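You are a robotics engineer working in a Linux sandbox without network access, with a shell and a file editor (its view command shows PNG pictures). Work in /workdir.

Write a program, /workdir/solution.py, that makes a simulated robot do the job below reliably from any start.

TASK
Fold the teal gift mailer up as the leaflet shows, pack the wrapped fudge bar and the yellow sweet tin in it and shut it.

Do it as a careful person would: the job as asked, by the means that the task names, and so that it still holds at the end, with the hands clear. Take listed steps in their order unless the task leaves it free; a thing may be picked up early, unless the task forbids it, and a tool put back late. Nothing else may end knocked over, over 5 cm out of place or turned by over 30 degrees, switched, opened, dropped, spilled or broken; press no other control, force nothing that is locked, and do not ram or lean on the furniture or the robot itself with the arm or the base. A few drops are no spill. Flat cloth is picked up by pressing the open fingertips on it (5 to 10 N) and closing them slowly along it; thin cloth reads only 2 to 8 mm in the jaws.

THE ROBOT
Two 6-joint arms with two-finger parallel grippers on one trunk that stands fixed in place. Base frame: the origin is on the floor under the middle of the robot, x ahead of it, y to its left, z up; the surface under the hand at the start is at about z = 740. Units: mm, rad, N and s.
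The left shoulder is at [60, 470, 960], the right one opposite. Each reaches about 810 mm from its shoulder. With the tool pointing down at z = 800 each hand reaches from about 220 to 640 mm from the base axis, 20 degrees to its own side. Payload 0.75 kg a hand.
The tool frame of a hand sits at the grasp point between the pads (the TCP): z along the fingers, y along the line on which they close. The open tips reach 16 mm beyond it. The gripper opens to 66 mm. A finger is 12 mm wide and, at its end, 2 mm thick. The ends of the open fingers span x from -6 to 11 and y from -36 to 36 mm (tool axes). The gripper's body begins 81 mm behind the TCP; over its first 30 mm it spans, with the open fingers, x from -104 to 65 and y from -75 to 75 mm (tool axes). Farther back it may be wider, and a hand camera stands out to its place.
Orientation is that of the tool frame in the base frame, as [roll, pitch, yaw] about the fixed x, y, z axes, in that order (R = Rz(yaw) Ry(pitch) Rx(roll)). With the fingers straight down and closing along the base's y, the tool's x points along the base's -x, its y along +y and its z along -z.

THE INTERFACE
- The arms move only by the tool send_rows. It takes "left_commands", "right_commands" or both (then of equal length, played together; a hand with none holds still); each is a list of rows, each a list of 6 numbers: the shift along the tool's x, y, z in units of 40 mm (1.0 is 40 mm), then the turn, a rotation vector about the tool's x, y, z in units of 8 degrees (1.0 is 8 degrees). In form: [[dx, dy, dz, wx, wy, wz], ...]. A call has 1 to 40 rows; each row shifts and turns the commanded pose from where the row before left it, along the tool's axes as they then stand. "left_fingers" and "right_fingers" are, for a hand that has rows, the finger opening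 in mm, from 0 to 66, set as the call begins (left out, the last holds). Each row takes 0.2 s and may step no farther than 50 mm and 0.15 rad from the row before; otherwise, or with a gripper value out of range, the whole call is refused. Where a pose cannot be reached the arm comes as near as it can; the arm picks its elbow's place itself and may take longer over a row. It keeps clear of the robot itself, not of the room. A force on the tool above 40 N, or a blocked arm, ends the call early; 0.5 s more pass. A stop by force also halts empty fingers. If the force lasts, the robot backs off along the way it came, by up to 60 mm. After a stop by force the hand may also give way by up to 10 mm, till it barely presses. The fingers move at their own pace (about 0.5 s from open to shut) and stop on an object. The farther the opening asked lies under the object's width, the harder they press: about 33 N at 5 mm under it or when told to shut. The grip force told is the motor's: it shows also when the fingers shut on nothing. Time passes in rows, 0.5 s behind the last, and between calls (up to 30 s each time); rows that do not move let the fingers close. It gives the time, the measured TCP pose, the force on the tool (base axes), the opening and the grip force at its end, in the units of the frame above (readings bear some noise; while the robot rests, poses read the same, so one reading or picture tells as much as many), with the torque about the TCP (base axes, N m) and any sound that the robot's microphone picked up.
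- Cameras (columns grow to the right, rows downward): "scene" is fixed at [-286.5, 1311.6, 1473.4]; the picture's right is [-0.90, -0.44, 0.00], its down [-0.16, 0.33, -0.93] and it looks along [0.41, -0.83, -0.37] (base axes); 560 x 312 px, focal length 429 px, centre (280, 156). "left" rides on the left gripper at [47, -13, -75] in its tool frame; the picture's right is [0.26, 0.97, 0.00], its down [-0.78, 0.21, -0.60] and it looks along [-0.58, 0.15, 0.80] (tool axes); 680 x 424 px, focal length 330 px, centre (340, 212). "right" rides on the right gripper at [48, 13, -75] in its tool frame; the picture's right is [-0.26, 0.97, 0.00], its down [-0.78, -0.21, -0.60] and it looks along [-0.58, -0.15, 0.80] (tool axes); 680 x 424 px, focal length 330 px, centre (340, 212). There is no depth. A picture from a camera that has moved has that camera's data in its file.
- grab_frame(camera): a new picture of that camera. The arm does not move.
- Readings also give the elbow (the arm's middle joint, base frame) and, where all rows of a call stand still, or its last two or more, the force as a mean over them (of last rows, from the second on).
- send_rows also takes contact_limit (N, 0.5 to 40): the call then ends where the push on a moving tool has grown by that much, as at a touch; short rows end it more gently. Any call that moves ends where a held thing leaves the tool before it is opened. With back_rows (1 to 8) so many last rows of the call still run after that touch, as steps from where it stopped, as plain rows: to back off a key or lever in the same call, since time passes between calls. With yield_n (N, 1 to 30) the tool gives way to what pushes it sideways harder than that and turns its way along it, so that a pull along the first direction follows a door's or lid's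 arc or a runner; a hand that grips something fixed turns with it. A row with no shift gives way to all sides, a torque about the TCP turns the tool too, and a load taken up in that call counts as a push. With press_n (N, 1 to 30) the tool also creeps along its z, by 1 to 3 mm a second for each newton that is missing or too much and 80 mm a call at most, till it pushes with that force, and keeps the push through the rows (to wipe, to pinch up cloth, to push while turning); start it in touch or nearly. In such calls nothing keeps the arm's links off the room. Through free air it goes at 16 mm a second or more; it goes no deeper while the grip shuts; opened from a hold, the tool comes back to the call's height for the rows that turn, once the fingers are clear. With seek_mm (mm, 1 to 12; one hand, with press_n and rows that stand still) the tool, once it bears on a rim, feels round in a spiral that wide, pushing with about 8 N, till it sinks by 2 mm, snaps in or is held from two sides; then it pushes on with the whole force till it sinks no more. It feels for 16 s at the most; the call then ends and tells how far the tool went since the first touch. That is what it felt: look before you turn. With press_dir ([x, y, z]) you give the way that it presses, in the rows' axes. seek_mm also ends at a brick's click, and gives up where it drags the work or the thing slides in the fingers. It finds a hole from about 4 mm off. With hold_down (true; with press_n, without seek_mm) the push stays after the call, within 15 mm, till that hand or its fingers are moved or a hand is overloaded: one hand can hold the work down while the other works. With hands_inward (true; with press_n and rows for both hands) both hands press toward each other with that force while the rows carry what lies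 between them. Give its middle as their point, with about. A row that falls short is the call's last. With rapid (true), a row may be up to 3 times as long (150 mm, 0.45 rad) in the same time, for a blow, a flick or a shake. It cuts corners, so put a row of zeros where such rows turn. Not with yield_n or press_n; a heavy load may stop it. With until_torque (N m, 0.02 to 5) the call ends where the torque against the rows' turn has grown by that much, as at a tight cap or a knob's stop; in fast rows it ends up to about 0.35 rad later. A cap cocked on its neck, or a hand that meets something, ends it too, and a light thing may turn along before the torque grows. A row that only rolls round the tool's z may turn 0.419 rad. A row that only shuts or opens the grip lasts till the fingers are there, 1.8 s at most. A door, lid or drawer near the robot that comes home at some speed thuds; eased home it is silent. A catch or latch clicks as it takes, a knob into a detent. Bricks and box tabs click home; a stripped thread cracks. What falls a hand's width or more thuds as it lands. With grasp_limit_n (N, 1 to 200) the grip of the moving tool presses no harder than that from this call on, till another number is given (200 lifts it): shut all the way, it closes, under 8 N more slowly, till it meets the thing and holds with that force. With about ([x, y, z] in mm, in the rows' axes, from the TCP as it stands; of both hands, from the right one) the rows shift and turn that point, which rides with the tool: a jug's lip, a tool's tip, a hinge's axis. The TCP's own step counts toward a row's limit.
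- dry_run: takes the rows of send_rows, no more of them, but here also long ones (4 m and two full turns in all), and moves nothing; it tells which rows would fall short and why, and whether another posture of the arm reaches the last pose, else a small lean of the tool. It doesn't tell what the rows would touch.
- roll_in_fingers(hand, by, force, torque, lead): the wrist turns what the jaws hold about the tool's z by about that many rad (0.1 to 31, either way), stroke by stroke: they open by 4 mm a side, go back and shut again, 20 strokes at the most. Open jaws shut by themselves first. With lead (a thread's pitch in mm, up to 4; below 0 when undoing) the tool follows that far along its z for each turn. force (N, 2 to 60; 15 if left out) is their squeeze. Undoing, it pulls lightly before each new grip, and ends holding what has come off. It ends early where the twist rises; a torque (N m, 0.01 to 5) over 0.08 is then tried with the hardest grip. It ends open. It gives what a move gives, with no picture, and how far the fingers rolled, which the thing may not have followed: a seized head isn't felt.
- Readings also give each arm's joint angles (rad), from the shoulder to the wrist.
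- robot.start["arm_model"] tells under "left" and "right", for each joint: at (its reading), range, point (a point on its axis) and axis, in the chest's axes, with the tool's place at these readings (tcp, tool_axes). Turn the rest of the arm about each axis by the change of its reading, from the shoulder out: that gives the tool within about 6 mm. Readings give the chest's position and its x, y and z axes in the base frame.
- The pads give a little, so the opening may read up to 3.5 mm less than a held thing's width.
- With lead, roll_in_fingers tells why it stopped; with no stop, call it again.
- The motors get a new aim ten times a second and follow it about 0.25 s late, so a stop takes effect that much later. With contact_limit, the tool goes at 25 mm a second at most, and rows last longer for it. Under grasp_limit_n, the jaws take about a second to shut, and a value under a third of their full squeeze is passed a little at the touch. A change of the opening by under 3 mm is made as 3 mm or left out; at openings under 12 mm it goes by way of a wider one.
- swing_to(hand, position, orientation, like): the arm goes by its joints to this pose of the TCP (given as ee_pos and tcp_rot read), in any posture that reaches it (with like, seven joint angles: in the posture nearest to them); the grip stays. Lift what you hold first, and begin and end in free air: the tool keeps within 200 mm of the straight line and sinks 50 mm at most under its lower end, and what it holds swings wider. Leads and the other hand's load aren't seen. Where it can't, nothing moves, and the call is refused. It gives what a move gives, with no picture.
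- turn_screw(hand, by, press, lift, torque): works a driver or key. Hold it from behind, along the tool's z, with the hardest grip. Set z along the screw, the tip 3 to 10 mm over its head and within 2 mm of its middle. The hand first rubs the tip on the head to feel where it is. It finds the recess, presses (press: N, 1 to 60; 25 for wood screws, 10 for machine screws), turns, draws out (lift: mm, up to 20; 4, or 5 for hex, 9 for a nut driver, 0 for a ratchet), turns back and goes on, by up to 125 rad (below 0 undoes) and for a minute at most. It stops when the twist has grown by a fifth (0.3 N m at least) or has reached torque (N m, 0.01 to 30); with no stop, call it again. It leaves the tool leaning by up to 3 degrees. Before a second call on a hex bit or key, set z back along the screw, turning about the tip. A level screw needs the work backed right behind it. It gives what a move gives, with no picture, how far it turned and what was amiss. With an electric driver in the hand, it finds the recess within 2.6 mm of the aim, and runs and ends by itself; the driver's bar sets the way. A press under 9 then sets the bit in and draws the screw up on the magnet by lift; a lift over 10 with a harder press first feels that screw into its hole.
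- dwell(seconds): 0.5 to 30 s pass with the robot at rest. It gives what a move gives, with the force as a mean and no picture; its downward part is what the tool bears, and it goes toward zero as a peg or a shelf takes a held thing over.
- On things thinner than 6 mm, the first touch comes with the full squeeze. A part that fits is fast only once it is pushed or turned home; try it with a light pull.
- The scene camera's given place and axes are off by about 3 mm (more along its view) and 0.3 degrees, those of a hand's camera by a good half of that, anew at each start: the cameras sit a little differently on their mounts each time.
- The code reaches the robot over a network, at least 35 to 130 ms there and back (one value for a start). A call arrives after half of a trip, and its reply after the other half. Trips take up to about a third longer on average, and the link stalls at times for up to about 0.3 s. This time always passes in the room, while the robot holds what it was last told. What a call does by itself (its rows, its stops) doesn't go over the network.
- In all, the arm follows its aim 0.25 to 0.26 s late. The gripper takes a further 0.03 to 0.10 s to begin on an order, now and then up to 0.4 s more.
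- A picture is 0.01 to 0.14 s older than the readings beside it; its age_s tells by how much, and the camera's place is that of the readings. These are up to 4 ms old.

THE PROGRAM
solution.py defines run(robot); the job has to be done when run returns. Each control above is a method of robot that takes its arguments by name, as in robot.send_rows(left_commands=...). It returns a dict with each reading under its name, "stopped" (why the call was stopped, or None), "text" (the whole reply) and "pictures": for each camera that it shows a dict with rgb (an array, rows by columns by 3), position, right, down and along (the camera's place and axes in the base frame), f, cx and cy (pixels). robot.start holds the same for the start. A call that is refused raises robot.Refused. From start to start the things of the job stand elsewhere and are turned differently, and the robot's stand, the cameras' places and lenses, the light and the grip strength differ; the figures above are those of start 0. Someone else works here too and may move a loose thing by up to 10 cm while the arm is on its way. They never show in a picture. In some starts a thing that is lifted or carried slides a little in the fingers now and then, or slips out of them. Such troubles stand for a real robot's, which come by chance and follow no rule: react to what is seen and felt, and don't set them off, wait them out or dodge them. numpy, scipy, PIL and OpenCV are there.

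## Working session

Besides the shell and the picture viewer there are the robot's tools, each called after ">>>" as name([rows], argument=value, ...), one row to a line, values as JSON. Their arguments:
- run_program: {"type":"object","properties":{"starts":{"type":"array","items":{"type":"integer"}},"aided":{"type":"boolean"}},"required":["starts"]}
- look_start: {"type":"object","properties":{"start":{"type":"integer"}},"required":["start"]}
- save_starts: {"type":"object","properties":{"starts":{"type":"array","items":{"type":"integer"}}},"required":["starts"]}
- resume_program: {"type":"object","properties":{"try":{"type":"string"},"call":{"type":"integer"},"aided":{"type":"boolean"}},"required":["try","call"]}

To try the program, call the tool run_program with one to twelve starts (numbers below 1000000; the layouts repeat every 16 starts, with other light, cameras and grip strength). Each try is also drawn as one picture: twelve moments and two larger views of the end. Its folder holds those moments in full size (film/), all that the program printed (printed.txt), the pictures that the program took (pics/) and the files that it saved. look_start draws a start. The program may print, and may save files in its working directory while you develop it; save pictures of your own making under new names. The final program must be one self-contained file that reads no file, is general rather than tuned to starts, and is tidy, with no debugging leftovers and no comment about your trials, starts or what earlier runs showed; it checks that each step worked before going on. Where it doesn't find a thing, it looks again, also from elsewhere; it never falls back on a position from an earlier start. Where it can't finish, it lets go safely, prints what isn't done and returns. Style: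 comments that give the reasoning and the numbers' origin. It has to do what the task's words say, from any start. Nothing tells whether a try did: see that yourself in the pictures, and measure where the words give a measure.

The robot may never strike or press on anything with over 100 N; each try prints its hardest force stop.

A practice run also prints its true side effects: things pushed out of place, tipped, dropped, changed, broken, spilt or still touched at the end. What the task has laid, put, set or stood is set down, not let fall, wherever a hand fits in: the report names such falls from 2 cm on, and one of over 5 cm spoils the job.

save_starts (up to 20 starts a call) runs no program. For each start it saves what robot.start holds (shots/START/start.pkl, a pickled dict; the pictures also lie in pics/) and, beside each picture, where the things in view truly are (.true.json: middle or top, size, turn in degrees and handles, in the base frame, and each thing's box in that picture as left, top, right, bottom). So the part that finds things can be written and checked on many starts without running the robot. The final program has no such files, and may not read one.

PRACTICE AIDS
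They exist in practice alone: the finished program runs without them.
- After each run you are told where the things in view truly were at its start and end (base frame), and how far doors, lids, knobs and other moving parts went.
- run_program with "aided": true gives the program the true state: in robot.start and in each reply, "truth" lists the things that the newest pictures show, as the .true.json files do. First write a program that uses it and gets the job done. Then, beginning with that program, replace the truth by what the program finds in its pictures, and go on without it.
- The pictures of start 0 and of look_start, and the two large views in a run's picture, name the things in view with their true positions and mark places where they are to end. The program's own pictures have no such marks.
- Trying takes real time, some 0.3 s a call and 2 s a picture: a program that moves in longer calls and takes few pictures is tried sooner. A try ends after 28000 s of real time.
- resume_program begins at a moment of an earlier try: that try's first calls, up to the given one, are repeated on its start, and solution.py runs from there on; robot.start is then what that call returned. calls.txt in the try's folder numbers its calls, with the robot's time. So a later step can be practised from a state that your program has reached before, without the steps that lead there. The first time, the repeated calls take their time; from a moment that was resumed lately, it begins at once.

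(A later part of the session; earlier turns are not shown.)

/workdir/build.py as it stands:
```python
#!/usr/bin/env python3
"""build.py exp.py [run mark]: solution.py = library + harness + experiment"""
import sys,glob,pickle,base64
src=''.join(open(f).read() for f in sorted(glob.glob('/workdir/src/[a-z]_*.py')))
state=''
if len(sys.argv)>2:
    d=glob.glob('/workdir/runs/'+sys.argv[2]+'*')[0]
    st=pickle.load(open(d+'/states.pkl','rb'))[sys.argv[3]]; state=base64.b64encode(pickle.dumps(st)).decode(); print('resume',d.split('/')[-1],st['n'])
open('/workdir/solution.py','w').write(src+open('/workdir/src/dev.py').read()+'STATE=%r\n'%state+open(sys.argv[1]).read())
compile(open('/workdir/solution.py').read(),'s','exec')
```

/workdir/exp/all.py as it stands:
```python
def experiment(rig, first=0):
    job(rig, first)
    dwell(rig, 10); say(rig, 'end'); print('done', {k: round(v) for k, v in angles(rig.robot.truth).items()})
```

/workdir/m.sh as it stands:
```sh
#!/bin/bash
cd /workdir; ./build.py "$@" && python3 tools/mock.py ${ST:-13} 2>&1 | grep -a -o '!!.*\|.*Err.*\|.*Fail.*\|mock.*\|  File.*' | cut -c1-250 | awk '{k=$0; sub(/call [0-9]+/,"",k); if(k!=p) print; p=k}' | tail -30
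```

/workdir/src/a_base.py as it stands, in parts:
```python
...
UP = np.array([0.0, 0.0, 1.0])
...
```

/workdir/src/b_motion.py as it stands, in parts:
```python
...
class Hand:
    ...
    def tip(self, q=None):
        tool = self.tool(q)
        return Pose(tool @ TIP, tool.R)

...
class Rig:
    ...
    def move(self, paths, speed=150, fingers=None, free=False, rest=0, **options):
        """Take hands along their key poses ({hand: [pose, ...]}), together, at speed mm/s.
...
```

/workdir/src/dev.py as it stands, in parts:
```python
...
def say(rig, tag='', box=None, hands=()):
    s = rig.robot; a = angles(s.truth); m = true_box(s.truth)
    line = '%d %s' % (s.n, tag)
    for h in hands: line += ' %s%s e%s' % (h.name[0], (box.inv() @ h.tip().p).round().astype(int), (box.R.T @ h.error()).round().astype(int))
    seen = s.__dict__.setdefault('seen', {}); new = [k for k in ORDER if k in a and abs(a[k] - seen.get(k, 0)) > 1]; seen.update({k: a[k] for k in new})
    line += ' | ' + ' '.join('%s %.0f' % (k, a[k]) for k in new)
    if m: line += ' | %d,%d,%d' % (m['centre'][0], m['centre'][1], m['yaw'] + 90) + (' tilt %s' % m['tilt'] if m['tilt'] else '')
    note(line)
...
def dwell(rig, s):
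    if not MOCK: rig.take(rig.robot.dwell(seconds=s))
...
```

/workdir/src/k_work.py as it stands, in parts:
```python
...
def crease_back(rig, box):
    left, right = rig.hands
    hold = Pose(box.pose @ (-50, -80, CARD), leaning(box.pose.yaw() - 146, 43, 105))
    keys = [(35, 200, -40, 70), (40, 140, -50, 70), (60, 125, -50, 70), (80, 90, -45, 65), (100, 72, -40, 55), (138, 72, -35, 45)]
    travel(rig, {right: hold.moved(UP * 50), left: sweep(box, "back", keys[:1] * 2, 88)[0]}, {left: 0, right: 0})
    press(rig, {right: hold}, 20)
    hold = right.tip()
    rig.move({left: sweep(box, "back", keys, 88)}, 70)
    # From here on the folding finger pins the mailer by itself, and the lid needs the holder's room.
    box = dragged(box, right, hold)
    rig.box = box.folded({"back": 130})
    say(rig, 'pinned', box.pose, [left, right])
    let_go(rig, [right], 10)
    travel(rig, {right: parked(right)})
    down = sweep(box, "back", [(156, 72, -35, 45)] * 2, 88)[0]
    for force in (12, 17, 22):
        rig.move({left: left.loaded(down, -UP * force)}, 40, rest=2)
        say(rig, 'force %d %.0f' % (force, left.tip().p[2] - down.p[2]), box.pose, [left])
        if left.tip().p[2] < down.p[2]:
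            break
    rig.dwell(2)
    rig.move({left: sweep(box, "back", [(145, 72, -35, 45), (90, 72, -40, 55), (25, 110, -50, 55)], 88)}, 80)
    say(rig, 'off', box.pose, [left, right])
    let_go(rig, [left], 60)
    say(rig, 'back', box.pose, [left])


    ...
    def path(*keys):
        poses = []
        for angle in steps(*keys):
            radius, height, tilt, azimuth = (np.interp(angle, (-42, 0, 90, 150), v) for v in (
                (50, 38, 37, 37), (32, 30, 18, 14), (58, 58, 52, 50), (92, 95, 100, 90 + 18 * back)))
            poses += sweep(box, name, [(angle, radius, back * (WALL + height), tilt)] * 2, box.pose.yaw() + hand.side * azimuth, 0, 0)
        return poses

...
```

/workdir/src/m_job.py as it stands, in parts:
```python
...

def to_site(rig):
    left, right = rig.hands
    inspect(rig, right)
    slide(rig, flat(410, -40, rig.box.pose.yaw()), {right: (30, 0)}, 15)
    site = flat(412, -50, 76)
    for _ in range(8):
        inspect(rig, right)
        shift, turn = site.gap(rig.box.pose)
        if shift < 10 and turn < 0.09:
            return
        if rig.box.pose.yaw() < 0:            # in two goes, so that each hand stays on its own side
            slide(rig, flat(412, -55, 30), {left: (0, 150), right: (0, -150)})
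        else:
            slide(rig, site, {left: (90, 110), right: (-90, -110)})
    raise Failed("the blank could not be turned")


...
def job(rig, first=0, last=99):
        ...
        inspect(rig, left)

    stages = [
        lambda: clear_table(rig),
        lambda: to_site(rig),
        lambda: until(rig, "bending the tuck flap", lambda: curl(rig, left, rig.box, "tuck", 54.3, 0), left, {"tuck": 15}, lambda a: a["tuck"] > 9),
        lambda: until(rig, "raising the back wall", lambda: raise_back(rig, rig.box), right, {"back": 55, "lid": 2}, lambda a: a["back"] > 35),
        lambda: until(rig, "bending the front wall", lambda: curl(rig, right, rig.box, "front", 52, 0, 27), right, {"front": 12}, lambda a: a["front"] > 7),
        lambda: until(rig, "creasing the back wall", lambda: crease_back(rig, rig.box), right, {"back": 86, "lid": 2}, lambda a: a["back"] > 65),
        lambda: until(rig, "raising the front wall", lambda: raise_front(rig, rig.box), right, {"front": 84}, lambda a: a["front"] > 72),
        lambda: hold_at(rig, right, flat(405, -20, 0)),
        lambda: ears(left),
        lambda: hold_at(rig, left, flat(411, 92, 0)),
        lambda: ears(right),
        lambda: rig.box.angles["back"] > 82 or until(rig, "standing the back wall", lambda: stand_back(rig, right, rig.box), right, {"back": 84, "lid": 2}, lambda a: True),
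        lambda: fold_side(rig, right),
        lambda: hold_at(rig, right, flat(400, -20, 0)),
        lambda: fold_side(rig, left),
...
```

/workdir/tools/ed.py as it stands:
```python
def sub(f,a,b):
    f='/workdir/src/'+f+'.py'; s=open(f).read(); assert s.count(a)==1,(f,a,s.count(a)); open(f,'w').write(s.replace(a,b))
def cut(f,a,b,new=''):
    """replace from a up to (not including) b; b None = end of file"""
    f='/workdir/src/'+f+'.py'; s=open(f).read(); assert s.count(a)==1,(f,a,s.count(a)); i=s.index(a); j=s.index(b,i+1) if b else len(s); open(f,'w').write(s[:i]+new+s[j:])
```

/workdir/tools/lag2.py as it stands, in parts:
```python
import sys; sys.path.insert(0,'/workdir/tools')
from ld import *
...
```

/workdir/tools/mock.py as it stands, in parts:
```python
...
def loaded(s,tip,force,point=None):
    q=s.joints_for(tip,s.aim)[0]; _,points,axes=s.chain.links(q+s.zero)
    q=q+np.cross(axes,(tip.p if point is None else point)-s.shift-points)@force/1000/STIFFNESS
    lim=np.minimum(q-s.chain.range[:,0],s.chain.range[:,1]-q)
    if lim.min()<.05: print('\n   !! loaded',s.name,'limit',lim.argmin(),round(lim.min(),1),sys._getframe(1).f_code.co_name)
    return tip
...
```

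>>> resume_program(try="058_start0", call=153, aided=true)

```text
start 0: the program ran to its end; ended at 343 s after 17 calls; force stops 0; side effects: none; picture: runs/059_start0/film.png
truly, at the start (base frame, mm): teal gift mailer middle [428.0, -168.0, 741.0], turned -125.0 degrees; wrapped fudge bar middle [351.0, 206.0, 749.0], turned 28.0 degrees; teal gift mailer inside top [431.0, -170.0, 743.0], turned -125.0 degrees; yellow sweet tin middle [446.0, 108.0, 749.0], turned 41.0 degrees; teal gift mailer right outer wall middle [359.0, -265.0, 741.0], turned to -0.0 degrees (shut 90.0, open 0.0); teal gift mailer right front ear middle [298.0, -209.0, 741.0], turned to -0.0 degrees (shut 90.0, open 0.0); teal gift mailer front wall middle [359.0, -120.0, 741.0], turned to 0.0 degrees (shut 90.0, open 0.0); teal gift mailer right wall top middle [339.0, -293.0, 741.0], turned to 0.0 degrees (shut 90.0, open 0.0); teal gift mailer right back ear middle [432.0, -304.0, 741.0], turned to 0.0 degrees (shut 90.0, open 0.0); teal gift mailer right inner wall middle [320.0, -320.0, 741.0], turned to 0.0 degrees (shut 90.0, open 0.0); teal gift mailer back wall middle [496.0, -217.0, 741.0], turned to -0.0 degrees (shut 90.0, open 0.0); teal gift mailer left front ear middle [423.0, -32.0, 741.0], turned to -0.0 degrees (shut 90.0, open 0.0); teal gift mailer left outer wall middle [497.0, -71.0, 741.0], turned to -0.0 degrees (shut 90.0, open 0.0); teal gift mailer right lid wing middle [506.0, -346.0, 741.0], turned to 0.0 degrees (shut 90.0, open 0.0); teal gift mailer lid middle [564.0, -264.0, 741.0], turned to -0.0 degrees (shut 90.0, open 0.0); teal gift mailer left back ear middle [558.0, -127.0, 741.0], turned to 0.0 degrees (shut 90.0, open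 0.0)
truly, at the end (base frame, mm): teal gift mailer middle [413.0, -75.0, 741.0], turned -22.0 degrees; wrapped fudge bar middle [298.0, 329.0, 749.0], turned 0.0 degrees; teal gift mailer inside top [415.0, -72.0, 743.0], turned -22.0 degrees; yellow sweet tin middle [300.0, 259.0, 749.0], turned 0.0 degrees; teal gift mailer left lid wing middle [341.0, 12.0, 855.0], turned to 0.1 degrees (shut 90.0, open 0.0); teal gift mailer tuck flap middle [431.0, -31.0, 932.0], turned to 15.8 degrees (shut 90.0, open 0.0); teal gift mailer lid middle [433.0, -25.0, 854.0], turned to 1.0 degrees (shut 90.0, open 0.0); teal gift mailer left back ear middle [336.0, 22.0, 770.0], turned to -19.2 degrees (shut 90.0, open 0.0); teal gift mailer front wall middle [382.0, -153.0, 748.0], turned to 11.6 degrees (shut 90.0, open 0.0); teal gift mailer back wall middle [433.0, -25.0, 772.0], turned to 89.0 degrees (shut 90.0, open 0.0); teal gift mailer right front ear middle [484.0, -192.0, 747.0], turned to 0.1 degrees (shut 90.0, open 0.0); teal gift mailer left outer wall middle [303.0, -31.0, 742.0], turned to 0.0 degrees (shut 90.0, open 0.0); teal gift mailer right lid wing middle [526.0, -62.0, 855.0], turned to 0.1 degrees (shut 90.0, open 0.0); leaflet middle [580.0, -599.0, 873.0], turned -102.0 degrees
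truly, parts that move: teal gift mailer right outer wall turns from 90 (shut) to 0 (open) degrees: -0 at the start, -0 to 0.8 on the way, 0.1 at the end; teal gift mailer right front ear turns from 90 (shut) to 0 (open) degrees: -0 at the start, -0 to 0.1 on the way, 0.1 at the end; teal gift mailer front wall turns from 90 (shut) to 0 (open) degrees: 0 at the start, 0 to 33.2 on the way, 11.6 at the end; teal gift mailer right wall top turns from 90 (shut) to 0 (open) degrees: 0 at the start, 0 to 0.3 on the way, 0.2 at the end; teal gift mailer right back ear turns from 90 (shut) to 0 (open) degrees: 0 at the start, -43.1 to 0.3 on the way, -19.2 at the end; teal gift mailer right inner wall turns from 90 (shut) to 0 (open) degrees: 0 at the start, 0 to 0.1 on the way, 0.1 at the end; teal gift mailer back wall turns from 90 (shut) to 0 (open) degrees: -0 at the start, -0 to 152.7 on the way, 89 at the end; teal gift mailer left front ear turns from 90 (shut) to 0 (open) degrees: -0 at the start, -0 to 0.1 on the way, 0.1 at the end
done {'lW': 0, 'TF': 16, 'LID': 1, 'lBE': -19, 'FW': 12, 'lI': 0, 'BW': 89, 'lT': 0, 'rFE': 0, 'lO': 0, 'lFE': 0, 'rW': 0}
```

```bash
cd /workdir; cut -c1-200 runs/059_start0/log.txt
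```

```text
mark 5 153
== creasing the back wall
158 pinned l[ 10 -46  59] e[  8 -11   8] r[-48 -80   4] e[ 20 -10  34] | FW 12 BW 129 LID 1 TF 16 | 425,-41,74
161 force 12 8 l[ -6 -43  41] e[ -3 -20  37] | BW 144 LID 6 lBE -13 rBE -13 | 422,-48,73
162 force 17 5 l[ -7 -43  38] e[ -8 -24  45] | BW 147 lBE -22 rBE -22 | 422,-48,73
163 force 22 2 l[ -7 -42  35] e[-12 -28  53] | BW 149 LID 3 lBE -29 rBE -29 | 422,-48,73
165 off l[152 -52  49] e[-2 -2  3] r[-359   17  282] e[-1  2 -8] | BW 89 LID 1 lBE -19 rBE -19 | 413,-75,68
166 back l[152 -54 109] e[ 0 -2  0] |  | 413,-75,68
169 seen 1 0.003 x 410(+1) y -77(+0) yaw 68(+0) BW 97(+8) LID -14(-15) TF 25(+9) lBE 0(+19) rBE 0(+20)
mark creasing the back wall 169
170 end |  | 413,-75,68
```

```bash
cd /workdir && python3 - <<'E'
import sys; sys.path.insert(0,'/workdir/tools')
from ed import *
cut('k_work','    for force in (12, 17, 22):','    rig.dwell(2)','''    rig.move({left: left.loaded(down, -UP * 21)}, 40, rest=2)
    say(rig, 'down %.0f' % (left.tip().p[2] - down.p[2]), box.pose, [left])
''')
sub('m_job','''right, {"back": 86, "lid": 2}, lambda a: a["back"] > 65),''','''right, {"back": 87, "lid": 1, **both("back ear", -17)}, lambda a: a["back"] > 80),''')
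sub('m_job','''right, {"front": 84}, lambda''','''right, {"front": 84, **both("front ear", -11)}, lambda''')
sub('m_job','''def to_site(rig):''','''def both(name, angle):
    return {(name, side): angle for side in (1, -1)}


def to_site(rig):''')
E
./m.sh exp/all.py
```

```text
!! call 78 {'right wrist leaflet': 7}
!! call 79 {'right wrist leaflet': 4}
!! call 83 {'right wrist leaflet': 7}
!! call 93 {'left rail platform': 10}
!! call 94 {'left rail platform': 8}
!! call 100 {'left rail platform': 8, 'hands': 14}
!! call 101 {'left rail platform': 8, 'hands': 13}
!! call 103 {'left rail platform': 8, 'hands': 14}
!! call 104 {'left rail platform': 10}
!! call 116 {'left d405 platform': 9}
mock time 921 s, 412 calls
```

>>> run_program(starts=[0,3,8,13,15,5], aided=true)

```text
start 0: the program ran to its end; ended at 395 s after 199 calls; force stops 0; side effects: giftbox is still touched; picture: runs/060_start0/film.png
truly, at the start (base frame, mm): teal gift mailer middle [428.0, -168.0, 741.0], turned -125.0 degrees; wrapped fudge bar middle [351.0, 206.0, 749.0], turned 28.0 degrees; teal gift mailer inside top [431.0, -170.0, 743.0], turned -125.0 degrees; yellow sweet tin middle [446.0, 108.0, 749.0], turned 41.0 degrees; teal gift mailer right outer wall middle [359.0, -265.0, 741.0], turned to -0.0 degrees (shut 90.0, open 0.0); teal gift mailer right front ear middle [298.0, -209.0, 741.0], turned to -0.0 degrees (shut 90.0, open 0.0); teal gift mailer front wall middle [359.0, -120.0, 741.0], turned to 0.0 degrees (shut 90.0, open 0.0); teal gift mailer right wall top middle [339.0, -293.0, 741.0], turned to 0.0 degrees (shut 90.0, open 0.0); teal gift mailer right back ear middle [432.0, -304.0, 741.0], turned to 0.0 degrees (shut 90.0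, open 0.0); teal gift mailer right inner wall middle [320.0, -320.0, 741.0], turned to 0.0 degrees (shut 90.0, open 0.0); teal gift mailer back wall middle [496.0, -217.0, 741.0], turned to -0.0 degrees (shut 90.0, open 0.0); teal gift mailer left front ear middle [423.0, -32.0, 741.0], turned to -0.0 degrees (shut 90.0, open 0.0); teal gift mailer left outer wall middle [497.0, -71.0, 741.0], turned to -0.0 degrees (shut 90.0, open 0.0); teal gift mailer right lid wing middle [506.0, -346.0, 741.0], turned to 0.0 degrees (shut 90.0, open 0.0); teal gift mailer lid middle [564.0, -264.0, 741.0], turned to -0.0 degrees (shut 90.0, open 0.0); teal gift mailer left back ear middle [558.0, -127.0, 741.0], turned to 0.0 degrees (shut 90.0, open 0.0)
truly, at the end (base frame, mm): teal gift mailer middle [393.0, -146.0, 742.0], turned -20.0 degrees; wrapped fudge bar middle [304.0, 327.0, 749.0], turned 1.0 degrees; teal gift mailer inside top [394.0, -142.0, 743.0], turned -20.0 degrees; yellow sweet tin middle [300.0, 259.0, 749.0], turned 0.0 degrees; teal gift mailer right front ear middle [466.0, -260.0, 747.0], turned to 0.2 degrees (shut 90.0, open 0.0); teal gift mailer right outer wall middle [505.0, -187.0, 742.0], turned to 0.1 degrees (shut 90.0, open 0.0); teal gift mailer right wall top middle [536.0, -198.0, 742.0], turned to 0.3 degrees (shut 90.0, open 0.0); teal gift mailer front wall middle [364.0, -224.0, 747.0], turned to 10.3 degrees (shut 90.0, open 0.0); teal gift mailer right inner wall middle [568.0, -210.0, 742.0], turned to 0.5 degrees (shut 90.0, open 0.0); teal gift mailer tuck flap middle [440.0, -18.0, 913.0], turned to 16.3 degrees (shut 90.0, open 0.0); teal gift mailer right back ear middle [518.0, -119.0, 767.0], turned to -1.3 degrees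 (shut 90.0, open 0.0); teal gift mailer lid middle [430.0, -45.0, 841.0], turned to 0.9 degrees (shut 90.0, open 0.0); teal gift mailer right lid wing middle [523.0, -79.0, 841.0], turned to -0.8 degrees (shut 90.0, open 0.0); teal gift mailer back wall middle [416.0, -82.0, 768.0], turned to 61.3 degrees (shut 90.0, open 0.0); teal gift mailer left lid wing middle [337.0, -11.0, 841.0], turned to 0.4 degrees (shut 90.0, open 0.0); teal gift mailer left front ear middle [263.0, -185.0, 747.0], turned to 0.1 degrees (shut 90.0, open 0.0)
truly, parts that move: teal gift mailer right outer wall turns from 90 (shut) to 0 (open) degrees: -0 at the start, -0.1 to 1.8 on the way, 0.1 at the end; teal gift mailer right front ear turns from 90 (shut) to 0 (open) degrees: -0 at the start, -0.1 to 0.2 on the way, 0.2 at the end; teal gift mailer front wall turns from 90 (shut) to 0 (open) degrees: 0 at the start, 0 to 30.6 on the way, 10.3 at the end; teal gift mailer right wall top turns from 90 (shut) to 0 (open) degrees: 0 at the start, -0.2 to 0.5 on the way, 0.3 at the end; teal gift mailer right back ear turns from 90 (shut) to 0 (open) degrees: 0 at the start, -2 to 0.1 on the way, -1.3 at the end; teal gift mailer right inner wall turns from 90 (shut) to 0 (open) degrees: 0 at the start, 0 to 0.7 on the way, 0.5 at the end; teal gift mailer back wall turns from 90 (shut) to 0 (open) degrees: -0 at the start, -0 to 129.2 on the way, 61.3 at the end; teal gift mailer left front ear turns from 90 (shut) to 0 (open) degrees: -0 at the start, -0.1 to 0.2 on the way, 0.1 at the end
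FAILED the left hand cannot reach [ 424. -156.  794.] [('until', 1734), ('<lambda>', 1825), ('crease_back', 1390), ('move', 331), ('rows', 245)]

start 3: the program ran to its end; ended at 1108 s after 508 calls; force stops 0; side effects: none; picture: runs/060_start3/film.png
truly, at the start (base frame, mm): teal gift mailer middle [379.0, -180.0, 741.0], turned -81.0 degrees; wrapped fudge bar middle [359.0, 131.0, 749.0], turned -33.0 degrees; teal gift mailer inside top [382.0, -179.0, 743.0], turned -81.0 degrees; yellow sweet tin middle [540.0, 78.0, 749.0], turned 23.0 degrees; teal gift mailer left inner wall middle [349.0, 4.0, 741.0], turned to 0.0 degrees (shut 90.0, open 0.0); teal gift mailer left wall top middle [354.0, -29.0, 741.0], turned to 0.0 degrees (shut 90.0, open 0.0); teal gift mailer front wall middle [296.0, -193.0, 741.0], turned to 0.0 degrees (shut 90.0, open 0.0); teal gift mailer back wall middle [462.0, -167.0, 741.0], turned to -0.0 degrees (shut 90.0, open 0.0); teal gift mailer left outer wall middle [360.0, -63.0, 741.0], turned to -0.0 degrees (shut 90.0, open 0.0); teal gift mailer left back ear middle [443.0, -60.0, 741.0], turned to 0.0 degrees (shut 90.0, open 0.0); teal gift mailer right outer wall middle [397.0, -298.0, 741.0], turned to -0.0 degrees (shut 90.0, open 0.0); teal gift mailer right front ear middle [314.0, -300.0, 741.0], turned to -0.0 degrees (shut 90.0, open 0.0); teal gift mailer right back ear middle [477.0, -274.0, 741.0], turned to 0.0 degrees (shut 90.0, open 0.0); teal gift mailer left front ear middle [280.0, -86.0, 741.0], turned to -0.0 degrees (shut 90.0, open 0.0); teal gift mailer right wall top middle [403.0, -331.0, 741.0], turned to 0.0 degrees (shut 90.0, open 0.0); teal gift mailer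 left lid wing middle [527.0, -56.0, 741.0], turned to 0.0 degrees (shut 90.0, open 0.0)
truly, at the end (base frame, mm): teal gift mailer middle [375.0, 87.0, 741.0], turned -95.0 degrees; teal gift mailer left wall top middle [383.0, 172.0, 803.0], turned to 85.8 degrees (shut 90.0, open 0.0); teal gift mailer left lid wing middle [383.0, 158.0, 778.0], turned to 103.3 degrees (shut 90.0, open 0.0); teal gift mailer left outer wall middle [383.0, 175.0, 772.0], turned to 89.6 degrees (shut 90.0, open 0.0); teal gift mailer left inner wall middle [382.0, 168.0, 773.0], turned to 93.5 degrees (shut 90.0, open 0.0); teal gift mailer lid middle [376.0, 87.0, 800.0], turned to 91.3 degrees (shut 90.0, open 0.0); teal gift mailer front wall middle [322.0, 92.0, 772.0], turned to 89.2 degrees (shut 90.0, open 0.0); teal gift mailer tuck flap middle [325.0, 91.0, 771.0], turned to 88.3 degrees (shut 90.0, open 0.0); teal gift mailer back wall middle [428.0, 82.0, 772.0], turned to 91.2 degrees (shut 90.0, open 0.0); teal gift mailer right wall top middle [368.0, 2.0, 803.0], turned to 86.0 degrees (shut 90.0, open 0.0); teal gift mailer right inner wall middle [368.0, 6.0, 773.0], turned to 93.3 degrees (shut 90.0, open 0.0); teal gift mailer right outer wall middle [368.0, -1.0, 772.0], turned to 89.6 degrees (shut 90.0, open 0.0); leaflet middle [605.0, -574.0, 873.0], turned -90.0 degrees
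truly, parts that move: teal gift mailer left inner wall turns from 90 (shut) to 0 (open) degrees: 0 at the start, 0 to 119.8 on the way, 93.5 at the end; teal gift mailer left wall top turns from 90 (shut) to 0 (open) degrees: 0 at the start, 0 to 99.6 on the way, 85.8 at the end; teal gift mailer front wall turns from 90 (shut) to 0 (open) degrees: 0 at the start, 0 to 153.7 on the way, 89.2 at the end; teal gift mailer back wall turns from 90 (shut) to 0 (open) degrees: -0 at the start, -0 to 150.3 on the way, 91.2 at the end; teal gift mailer left outer wall turns from 90 (shut) to 0 (open) degrees: -0 at the start, -2.6 to 90.4 on the way, 89.6 at the end; teal gift mailer left back ear turns from 90 (shut) to 0 (open) degrees: 0 at the start, -32.5 to 159 on the way, 89.5 at the end; teal gift mailer right outer wall turns from 90 (shut) to 0 (open) degrees: -0 at the start, -0 to 90.4 on the way, 89.6 at the end; teal gift mailer right front ear turns from 90 (shut) to 0 (open) degrees: -0 at the start, -54 to 161.8 on the way, 89.5 at the end
done {'lT': 86, 'lFE': 90, 'lW': 103, 'lO': 90, 'lI': 94, 'LID': 91, 'lBE': 90, 'FW': 89, 'TF': 88, 'BW': 91, 'rT': 86, 'rW': 91}

start 8: the program ran to its end; ended at 337 s after 163 calls; force stops 0; side effects: giftbox lid is still touched; picture: runs/060_start8/film.png
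truly, at the start (base frame, mm): teal gift mailer middle [327.0, -101.0, 741.0], turned -84.0 degrees; wrapped fudge bar middle [305.0, 221.0, 749.0], turned -18.0 degrees; teal gift mailer inside top [331.0, -100.0, 743.0], turned -84.0 degrees; yellow sweet tin middle [497.0, 180.0, 749.0], turned -5.0 degrees; teal gift mailer left inner wall middle [309.0, 84.0, 741.0], turned to 0.0 degrees (shut 90.0, open 0.0); teal gift mailer left wall top middle [312.0, 51.0, 741.0], turned to 0.0 degrees (shut 90.0, open 0.0); teal gift mailer left outer wall middle [315.0, 18.0, 741.0], turned to -0.0 degrees (shut 90.0, open 0.0); teal gift mailer left back ear middle [399.0, 16.0, 741.0], turned to 0.0 degrees (shut 90.0, open 0.0); teal gift mailer right outer wall middle [339.0, -219.0, 741.0], turned to -0.0 degrees (shut 90.0, open 0.0); teal gift mailer right front ear middle [256.0, -217.0, 741.0], turned to -0.0 degrees (shut 90.0, open 0.0); teal gift mailer front wall middle [244.0, -109.0, 741.0], turned to 0.0 degrees (shut 90.0, open 0.0); teal gift mailer right wall top middle [343.0, -253.0, 741.0], turned to 0.0 degrees (shut 90.0, open 0.0); teal gift mailer right back ear middle [420.0, -200.0, 741.0], turned to 0.0 degrees (shut 90.0, open 0.0); teal gift mailer back wall middle [411.0, -92.0, 741.0], turned to -0.0 degrees (shut 90.0, open 0.0); teal gift mailer left lid wing middle [483.0, 15.0, 741.0], turned to 0.0 degrees (shut 90.0, open 0.0); teal gift mailer right inner wall middle [346.0, -286.0, 741.0], turned to 0.0 degrees (shut 90.0, open 0.0)
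truly, at the end (base frame, mm): teal gift mailer middle [387.0, -121.0, 741.0], turned -30.0 degrees; wrapped fudge bar middle [298.0, 325.0, 749.0], turned 1.0 degrees; teal gift mailer inside top [389.0, -117.0, 743.0], turned -30.0 degrees; yellow sweet tin middle [298.0, 254.0, 749.0], turned -1.0 degrees; teal gift mailer lid middle [380.0, -133.0, 832.0], turned to 0.5 degrees (shut 90.0, open 0.0); teal gift mailer back wall middle [405.0, -90.0, 766.0], turned to 126.6 degrees (shut 90.0, open 0.0); teal gift mailer right lid wing middle [466.0, -183.0, 832.0], turned to 0.1 degrees (shut 90.0, open 0.0); teal gift mailer right back ear middle [499.0, -144.0, 765.0], turned to 0.2 degrees (shut 90.0, open 0.0); teal gift mailer right outer wall middle [490.0, -181.0, 742.0], turned to 0.0 degrees (shut 90.0, open 0.0); teal gift mailer tuck flap middle [354.0, -178.0, 891.0], turned to 11.7 degrees (shut 90.0, open 0.0); teal gift mailer front wall middle [346.0, -193.0, 747.0], turned to 10.2 degrees (shut 90.0, open 0.0); teal gift mailer right wall top middle [520.0, -198.0, 742.0], turned to 0.0 degrees (shut 90.0, open 0.0); teal gift mailer left lid wing middle [294.0, -84.0, 832.0], turned to 0.4 degrees (shut 90.0, open 0.0); teal gift mailer right front ear middle [440.0, -246.0, 747.0], turned to 0.0 degrees (shut 90.0, open 0.0); teal gift mailer left back ear middle [312.0, -35.0, 765.0], turned to 0.0 degrees (shut 90.0, open 0.0); teal gift mailer right inner wall middle [548.0, -214.0, 742.0], turned to -0.0 degrees (shut 90.0, open 0.0)
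truly, parts that move: teal gift mailer left inner wall turns from 90 (shut) to 0 (open) degrees: 0 at the start, 0 to 0 on the way, 0 at the end; teal gift mailer left wall top turns from 90 (shut) to 0 (open) degrees: 0 at the start, 0 to 0.1 on the way, 0.1 at the end; teal gift mailer left outer wall turns from 90 (shut) to 0 (open) degrees: -0 at the start, -0 to 0.1 on the way, 0 at the end; teal gift mailer left back ear turns from 90 (shut) to 0 (open) degrees: 0 at the start, -0.1 to 0.1 on the way, 0 at the end; teal gift mailer right outer wall turns from 90 (shut) to 0 (open) degrees: -0 at the start, -0 to 0.2 on the way, 0 at the end; teal gift mailer right front ear turns from 90 (shut) to 0 (open) degrees: -0 at the start, -0.1 to -0 on the way, 0 at the end; teal gift mailer front wall turns from 90 (shut) to 0 (open) degrees: 0 at the start, 0 to 30.7 on the way, 10.2 at the end; teal gift mailer right wall top turns from 90 (shut) to 0 (open) degrees: 0 at the start, 0 to 0 on the way, 0 at the end
FAILED the left hand cannot reach [ 401. -118.  716.] [('until', 1734), ('<lambda>', 1825), ('crease_back', 1398), ('move', 331), ('rows', 245)]

start 13: the program ran to its end; ended at 1153 s after 518 calls; force stops 0; side effects: none; picture: runs/060_start13/film.png
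truly, at the start (base frame, mm): teal gift mailer middle [327.0, -157.0, 741.0], turned -77.0 degrees; wrapped fudge bar middle [303.0, 149.0, 749.0], turned 3.0 degrees; teal gift mailer inside top [331.0, -156.0, 743.0], turned -77.0 degrees; yellow sweet tin middle [497.0, 104.0, 749.0], turned 19.0 degrees; teal gift mailer left inner wall middle [285.0, 24.0, 741.0], turned to 0.0 degrees (shut 90.0, open 0.0); teal gift mailer left wall top middle [293.0, -8.0, 741.0], turned to 0.0 degrees (shut 90.0, open 0.0); teal gift mailer left back ear middle [383.0, -33.0, 741.0], turned to 0.0 degrees (shut 90.0, open 0.0); teal gift mailer left outer wall middle [300.0, -41.0, 741.0], turned to -0.0 degrees (shut 90.0, open 0.0); teal gift mailer right outer wall middle [354.0, -273.0, 741.0], turned to -0.0 degrees (shut 90.0, open 0.0); teal gift mailer right wall top middle [361.0, -306.0, 741.0], turned to 0.0 degrees (shut 90.0, open 0.0); teal gift mailer right back ear middle [432.0, -244.0, 741.0], turned to 0.0 degrees (shut 90.0, open 0.0); teal gift mailer right inner wall middle [369.0, -338.0, 741.0], turned to 0.0 degrees (shut 90.0, open 0.0); teal gift mailer left lid wing middle [467.0, -23.0, 741.0], turned to 0.0 degrees (shut 90.0, open 0.0); teal gift mailer right front ear middle [271.0, -281.0, 741.0], turned to -0.0 degrees (shut 90.0, open 0.0); teal gift mailer back wall middle [409.0, -138.0, 741.0], turned to -0.0 degrees (shut 90.0, open 0.0); teal gift mailer left front ear middle [222.0, -70.0, 741.0], turned to -0.0 degrees (shut 90.0, open 0.0)
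truly, at the end (base frame, mm): teal gift mailer left wall top middle [381.0, 172.0, 802.0], turned to 92.4 degrees (shut 90.0, open 0.0); teal gift mailer left front ear middle [351.0, 174.0, 771.0], turned to 89.5 degrees (shut 90.0, open 0.0); teal gift mailer left lid wing middle [382.0, 159.0, 778.0], turned to 103.2 degrees (shut 90.0, open 0.0); teal gift mailer left outer wall middle [382.0, 175.0, 772.0], turned to 89.6 degrees (shut 90.0, open 0.0); teal gift mailer lid middle [376.0, 87.0, 800.0], turned to 91.4 degrees (shut 90.0, open 0.0); teal gift mailer left inner wall middle [381.0, 168.0, 772.0], turned to 86.9 degrees (shut 90.0, open 0.0); teal gift mailer front wall middle [322.0, 91.0, 772.0], turned to 89.2 degrees (shut 90.0, open 0.0); teal gift mailer tuck flap middle [325.0, 90.0, 771.0], turned to 88.2 degrees (shut 90.0, open 0.0); teal gift mailer back wall middle [428.0, 83.0, 772.0], turned to 91.2 degrees (shut 90.0, open 0.0); teal gift mailer right wall top middle [370.0, 2.0, 802.0], turned to 90.6 degrees (shut 90.0, open 0.0); teal gift mailer right lid wing middle [372.0, 11.0, 778.0], turned to 91.4 degrees (shut 90.0, open 0.0); teal gift mailer right front ear middle [340.0, 4.0, 771.0], turned to 89.5 degrees (shut 90.0, open 0.0); leaflet middle [529.0, -541.0, 873.0], turned -93.0 degrees; teal gift mailer right inner wall middle [370.0, 6.0, 772.0], turned to 88.7 degrees (shut 90.0, open 0.0); teal gift mailer right outer wall middle [370.0, -1.0, 772.0], turned to 89.5 degrees (shut 90.0, open 0.0)
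truly, parts that move: teal gift mailer left inner wall turns from 90 (shut) to 0 (open) degrees: 0 at the start, 0 to 116 on the way, 86.9 at the end; teal gift mailer left wall top turns from 90 (shut) to 0 (open) degrees: 0 at the start, 0 to 99.7 on the way, 92.4 at the end; teal gift mailer left back ear turns from 90 (shut) to 0 (open) degrees: 0 at the start, -33.2 to 160 on the way, 89.5 at the end; teal gift mailer left outer wall turns from 90 (shut) to 0 (open) degrees: -0 at the start, -0 to 90.4 on the way, 89.6 at the end; teal gift mailer right outer wall turns from 90 (shut) to 0 (open) degrees: -0 at the start, -0 to 90.4 on the way, 89.5 at the end; teal gift mailer right wall top turns from 90 (shut) to 0 (open) degrees: 0 at the start, -0.1 to 91.3 on the way, 90.6 at the end; teal gift mailer right back ear turns from 90 (shut) to 0 (open) degrees: 0 at the start, -33.2 to 155.8 on the way, 89.5 at the end; teal gift mailer right inner wall turns from 90 (shut) to 0 (open) degrees: 0 at the start, 0 to 105.2 on the way, 88.7 at the end
done {'lT': 92, 'lFE': 90, 'lW': 103, 'lO': 90, 'LID': 91, 'lI': 87, 'lBE': 90, 'FW': 89, 'TF': 88, 'BW': 91, 'rT': 91, 'rW': 91}

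start 15: the program ran to its end; ended at 1080 s after 497 calls; force stops 0; side effects: none; picture: runs/060_start15/film.png
truly, at the start (base frame, mm): teal gift mailer middle [388.0, -135.0, 741.0], turned -111.0 degrees; wrapped fudge bar middle [275.0, 212.0, 749.0], turned -3.0 degrees; teal gift mailer inside top [391.0, -137.0, 743.0], turned -111.0 degrees; yellow sweet tin middle [561.0, 72.0, 749.0], turned -17.0 degrees; teal gift mailer right outer wall middle [344.0, -246.0, 741.0], turned to -0.0 degrees (shut 90.0, open 0.0); teal gift mailer right back ear middle [425.0, -266.0, 741.0], turned to 0.0 degrees (shut 90.0, open 0.0); teal gift mailer right wall top middle [332.0, -278.0, 741.0], turned to 0.0 degrees (shut 90.0, open 0.0); teal gift mailer left front ear middle [350.0, -4.0, 741.0], turned to -0.0 degrees (shut 90.0, open 0.0); teal gift mailer back wall middle [466.0, -166.0, 741.0], turned to -0.0 degrees (shut 90.0, open 0.0); teal gift mailer right inner wall middle [320.0, -309.0, 741.0], turned to 0.0 degrees (shut 90.0, open 0.0); teal gift mailer left inner wall middle [455.0, 38.0, 741.0], turned to 0.0 degrees (shut 90.0, open 0.0); teal gift mailer left wall top middle [443.0, 7.0, 741.0], turned to 0.0 degrees (shut 90.0, open 0.0); teal gift mailer right lid wing middle [507.0, -289.0, 741.0], turned to 0.0 degrees (shut 90.0, open 0.0); teal gift mailer front wall middle [310.0, -105.0, 741.0], turned to 0.0 degrees (shut 90.0, open 0.0); teal gift mailer left outer wall middle [431.0, -25.0, 741.0], turned to -0.0 degrees (shut 90.0, open 0.0); teal gift mailer lid middle [543.0, -196.0, 741.0], turned to -0.0 degrees (shut 90.0, open 0.0)
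truly, at the end (base frame, mm): teal gift mailer left wall top middle [396.0, 167.0, 803.0], turned to 88.9 degrees (shut 90.0, open 0.0); teal gift mailer left lid wing middle [396.0, 154.0, 779.0], turned to 103.0 degrees (shut 90.0, open 0.0); teal gift mailer left outer wall middle [396.0, 170.0, 772.0], turned to 89.5 degrees (shut 90.0, open 0.0); teal gift mailer left inner wall middle [396.0, 163.0, 773.0], turned to 90.4 degrees (shut 90.0, open 0.0); teal gift mailer lid middle [392.0, 82.0, 800.0], turned to 91.1 degrees (shut 90.0, open 0.0); teal gift mailer front wall middle [338.0, 85.0, 772.0], turned to 89.2 degrees (shut 90.0, open 0.0); teal gift mailer tuck flap middle [341.0, 85.0, 771.0], turned to 88.5 degrees (shut 90.0, open 0.0); teal gift mailer back wall middle [444.0, 79.0, 772.0], turned to 91.2 degrees (shut 90.0, open 0.0); teal gift mailer right wall top middle [387.0, -3.0, 802.0], turned to 93.0 degrees (shut 90.0, open 0.0); teal gift mailer right lid wing middle [388.0, 5.0, 778.0], turned to 89.0 degrees (shut 90.0, open 0.0); teal gift mailer right inner wall middle [387.0, 1.0, 772.0], turned to 86.3 degrees (shut 90.0, open 0.0); teal gift mailer right outer wall middle [387.0, -6.0, 772.0], turned to 89.6 degrees (shut 90.0, open 0.0); leaflet middle [549.0, -580.0, 873.0], turned -98.0 degrees
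truly, parts that move: teal gift mailer right outer wall turns from 90 (shut) to 0 (open) degrees: -0 at the start, -0 to 90.4 on the way, 89.6 at the end; teal gift mailer right back ear turns from 90 (shut) to 0 (open) degrees: 0 at the start, -30.6 to 158.5 on the way, 89.5 at the end; teal gift mailer right wall top turns from 90 (shut) to 0 (open) degrees: 0 at the start, 0 to 94.1 on the way, 93 at the end; teal gift mailer left front ear turns from 90 (shut) to 0 (open) degrees: -0 at the start, -57.8 to 158.5 on the way, 89.5 at the end; teal gift mailer back wall turns from 90 (shut) to 0 (open) degrees: -0 at the start, -0 to 149.5 on the way, 91.2 at the end; teal gift mailer right inner wall turns from 90 (shut) to 0 (open) degrees: 0 at the start, 0 to 110.7 on the way, 86.3 at the end; teal gift mailer left inner wall turns from 90 (shut) to 0 (open) degrees: 0 at the start, 0 to 109.7 on the way, 90.4 at the end; teal gift mailer left wall top turns from 90 (shut) to 0 (open) degrees: 0 at the start, 0 to 99.5 on the way, 88.9 at the end
done {'lT': 89, 'lFE': 90, 'lW': 103, 'lO': 90, 'lI': 90, 'LID': 91, 'lBE': 90, 'FW': 89, 'TF': 88, 'BW': 91, 'rT': 93, 'rW': 89}

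start 5: the program ran to its end; ended at 1044 s after 503 calls; force stops 0; side effects: none; picture: runs/060_start5/film.png
truly, at the start (base frame, mm): teal gift mailer middle [304.0, -176.0, 741.0], turned -82.0 degrees; wrapped fudge bar middle [360.0, 157.0, 749.0], turned -10.0 degrees; teal gift mailer inside top [308.0, -176.0, 743.0], turned -82.0 degrees; yellow sweet tin middle [486.0, 172.0, 749.0], turned 43.0 degrees; teal gift mailer back wall middle [387.0, -165.0, 741.0], turned to -0.0 degrees (shut 90.0, open 0.0); teal gift mailer right back ear middle [400.0, -273.0, 741.0], turned to 0.0 degrees (shut 90.0, open 0.0); teal gift mailer lid middle [469.0, -155.0, 741.0], turned to -0.0 degrees (shut 90.0, open 0.0); teal gift mailer right outer wall middle [319.0, -294.0, 741.0], turned to -0.0 degrees (shut 90.0, open 0.0); teal gift mailer left back ear middle [371.0, -58.0, 741.0], turned to 0.0 degrees (shut 90.0, open 0.0); teal gift mailer right lid wing middle [482.0, -253.0, 741.0], turned to 0.0 degrees (shut 90.0, open 0.0); teal gift mailer left inner wall middle [279.0, 8.0, 741.0], turned to 0.0 degrees (shut 90.0, open 0.0); teal gift mailer right wall top middle [324.0, -328.0, 741.0], turned to 0.0 degrees (shut 90.0, open 0.0); teal gift mailer front wall middle [221.0, -187.0, 741.0], turned to 0.0 degrees (shut 90.0, open 0.0); teal gift mailer left outer wall middle [288.0, -59.0, 741.0], turned to -0.0 degrees (shut 90.0, open 0.0); teal gift mailer left lid wing middle [456.0, -56.0, 741.0], turned to 0.0 degrees (shut 90.0, open 0.0); teal gift mailer left wall top middle [284.0, -25.0, 741.0], turned to 0.0 degrees (shut 90.0, open 0.0)
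truly, at the end (base frame, mm): teal gift mailer left wall top middle [391.0, 170.0, 802.0], turned to 91.9 degrees (shut 90.0, open 0.0); teal gift mailer left lid wing middle [391.0, 157.0, 778.0], turned to 101.7 degrees (shut 90.0, open 0.0); teal gift mailer left outer wall middle [391.0, 173.0, 772.0], turned to 89.6 degrees (shut 90.0, open 0.0); teal gift mailer left inner wall middle [390.0, 166.0, 772.0], turned to 87.4 degrees (shut 90.0, open 0.0); teal gift mailer lid middle [385.0, 85.0, 800.0], turned to 91.3 degrees (shut 90.0, open 0.0); teal gift mailer front wall middle [331.0, 89.0, 772.0], turned to 89.2 degrees (shut 90.0, open 0.0); teal gift mailer tuck flap middle [334.0, 89.0, 771.0], turned to 88.3 degrees (shut 90.0, open 0.0); teal gift mailer back wall middle [437.0, 81.0, 772.0], turned to 91.2 degrees (shut 90.0, open 0.0); teal gift mailer right wall top middle [378.0, 0.0, 802.0], turned to 94.6 degrees (shut 90.0, open 0.0); teal gift mailer right lid wing middle [380.0, 8.0, 778.0], turned to 90.6 degrees (shut 90.0, open 0.0); teal gift mailer right inner wall middle [378.0, 4.0, 772.0], turned to 84.7 degrees (shut 90.0, open 0.0); teal gift mailer right outer wall middle [378.0, -3.0, 772.0], turned to 89.6 degrees (shut 90.0, open 0.0); leaflet middle [587.0, -600.0, 873.0], turned -94.0 degrees
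truly, parts that move: teal gift mailer back wall turns from 90 (shut) to 0 (open) degrees: -0 at the start, -0 to 151.2 on the way, 91.2 at the end; teal gift mailer right back ear turns from 90 (shut) to 0 (open) degrees: 0 at the start, -36.8 to 157.8 on the way, 89.5 at the end; teal gift mailer lid turns from 90 (shut) to 0 (open) degrees: -0 at the start, -61.7 to 91.4 on the way, 91.3 at the end; teal gift mailer right outer wall turns from 90 (shut) to 0 (open) degrees: -0 at the start, -0 to 90.4 on the way, 89.6 at the end; teal gift mailer left back ear turns from 90 (shut) to 0 (open) degrees: 0 at the start, -36.8 to 157.7 on the way, 89.5 at the end; teal gift mailer right lid wing turns from 90 (shut) to 0 (open) degrees: 0 at the start, -0.1 to 172 on the way, 90.6 at the end; teal gift mailer left inner wall turns from 90 (shut) to 0 (open) degrees: 0 at the start, -0.1 to 108 on the way, 87.4 at the end; teal gift mailer right wall top turns from 90 (shut) to 0 (open) degrees: 0 at the start, 0 to 94.9 on the way, 94.6 at the end
done {'lT': 92, 'lFE': 90, 'lW': 102, 'lO': 90, 'lI': 87, 'LID': 91, 'lBE': 90, 'FW': 89, 'TF': 88, 'BW': 91, 'rT': 95, 'rW': 91}
```

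```bash
cd /workdir && mkdir -p bak/060 && cp src/*.py bak/060/ && for s in 0 8 3 13 15 5; do echo "-- $s"; grep -a -A16 "== creasing" runs/060_start$s/log.txt | sed '/^mark/,$d' | cut -c1-170; done
```

```text
-- 0
== creasing the back wall
183 pinned l[ 14 -47  55] e[ 12 -12   3] r[-50 -81   4] e[ 18 -11  32] | BW 129 LID -3 rO 2 rBE -2 rW -4 | 418,-61,76 tilt 5
186 down -32 l[  5 -27   0] e[  0 -11  19] | BW 75 LID 1 rO 0 rW -1 | 393,-136,73
188 off l[153 -51  46] e[-1 -1  1] r[-339   23  286] e[-2  0 -4] | BW 62 | 393,-146,70
189 back l[151 -52 110] e[-3 -1  3] |  | 393,-146,70
192 seen 1 0.115 x 401(+13) y -112(+35) yaw 71(+2) BW 95(+34) LID -32(-33) TF 22(+5) lBE 6(+6) rBE -17(-16)?
194 seen 2 0.003 x 389(+0) y -147(-0) yaw 69(-0) BW 62(+0) LID 1(+0) lBE 1(+1) rBE -25(-24)?
== creasing the back wall
FAILED the left hand cannot reach [ 424. -156.  794.] [('until', 1734), ('<lambda>', 1825), ('crease_back', 1390), ('move', 331), ('rows', 245)]
-- 8
== creasing the back wall
147 pinned l[  9 -43  59] e[ 8 -8  8] r[-50 -80   4] e[ 19 -10  35] | BW 129 | 423,-43,73
150 down -33 l[  2 -24   0] e[ -2 -10  17] | BW 78 | 394,-111,62
152 off l[152 -52  48] e[-2 -2  3] r[-357   13  286] e[-1  2 -4] | BW 67 | 393,-113,62
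153 back l[150 -50 106] e[-2  2 -2] |  | 393,-113,62
156 seen 1 0.000 x 388(-1) y -114(+1) yaw 62(-0) BW 67(+0) LID 1(-0) lBE 2(+2) rBE 1(+1)
== creasing the back wall
161 pinned l[  7 -43  60] e[ 5 -8  9] r[-49 -80   4] e[17 -7 24] | BW 131 | 393,-113,62
FAILED the left hand cannot reach [ 401. -118.  716.] [('until', 1734), ('<lambda>', 1825), ('crease_back', 1398), ('move', 331), ('rows', 245)]
-- 3
== creasing the back wall
152 pinned l[  7 -45  59] e[  5 -10   7] r[-49 -81   5] e[ 19 -11  34] | BW 130 | 410,-53,75
155 down 4 l[ -9 -40  37] e[-13 -25  55] | BW 146 LID 4 lBE -18 rBE -18 | 406,-63,74
157 off l[153 -54  48] e[-1 -4  3] r[-344   22  288] e[-1  1 -2] | BW 86 LID 1 lBE -13 rBE -13 | 398,-87,69
158 back l[153 -55 109] e[ 0 -2  1] |  | 398,-87,69
161 seen 1 0.000 x 405(+0) y -90(+1) yaw 68(+0) BW 86(+1) LID 0(-0) lBE -14(-1) rBE -15(-2)?
163 seen 2 0.001 x 405(+0) y -90(-0) yaw 68(+0) BW 87(+1) LID -0(-1) lBE -14(-1) rBE -13(-0)
-- 13
== creasing the back wall
140 pinned l[  8 -44  55] e[ 7 -9  4] r[-49 -79   5] e[20 -9 35] | BW 131 | 412,-55,74
143 down 2 l[ -5 -39  35] e[ -9 -24  52] | BW 146 lBE -18 rBE -18 | 407,-65,74
145 off l[153 -51  47] e[-1 -1  2] r[-352   23  286] e[-2  1 -4] | BW 86 lBE -14 rBE -14 | 399,-85,69
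146 back l[152 -50 106] e[-1  1 -2] |  | 399,-85,69
149 seen 1 0.000 x 404(+0) y -80(-0) yaw 70(-0) BW 87(+1) LID 0(-1) lBE -15(-1) rBE -14(-1)
-- 15
== creasing the back wall
161 pinned l[  8 -43  57] e[ 6 -8  5] r[-50 -81   4] e[ 19 -10  34] | BW 132 | 418,-50,73
164 down 1 l[ -4 -40  33] e[ -7 -25  51] | BW 146 lBE -17 rBE -17 | 412,-65,72
166 off l[153 -51  47] e[-2 -1  2] r[-353   12  287] e[-2  1 -3] | BW 86 lBE -12 rBE -12 | 403,-87,67
167 back l[150 -50 108] e[-2  1  0] |  | 403,-87,67
170 seen 1 0.000 x 406(+2) y -86(+1) yaw 67(+0) BW 85(-0) LID 1(+0) lBE -14(-2) rBE -13(-1)
-- 5
== creasing the back wall
145 pinned l[ 10 -44  50] e[ 8 -9 -2] r[-49 -80   4] e[ 19 -10  35] | BW 135 | 419,-50,75
148 down 3 l[ -5 -41  36] e[-10 -25  53] | BW 147 TF 14 lBE -20 rBE -20 | 414,-61,77
150 off l[153 -50  44] e[-1  0 -1] r[-353   25  292] e[-2 -2  2] | BW 87 lBE -16 rBE -16 | 408,-80,72
151 back l[153 -49 100] e[ 0  1 -4] |  | 408,-80,72
154 seen 1 0.000 x 409(+3) y -79(-1) yaw 72(-0) BW 87(-0) LID 1(-0) lBE -18(-1) rBE -14(+3)
```

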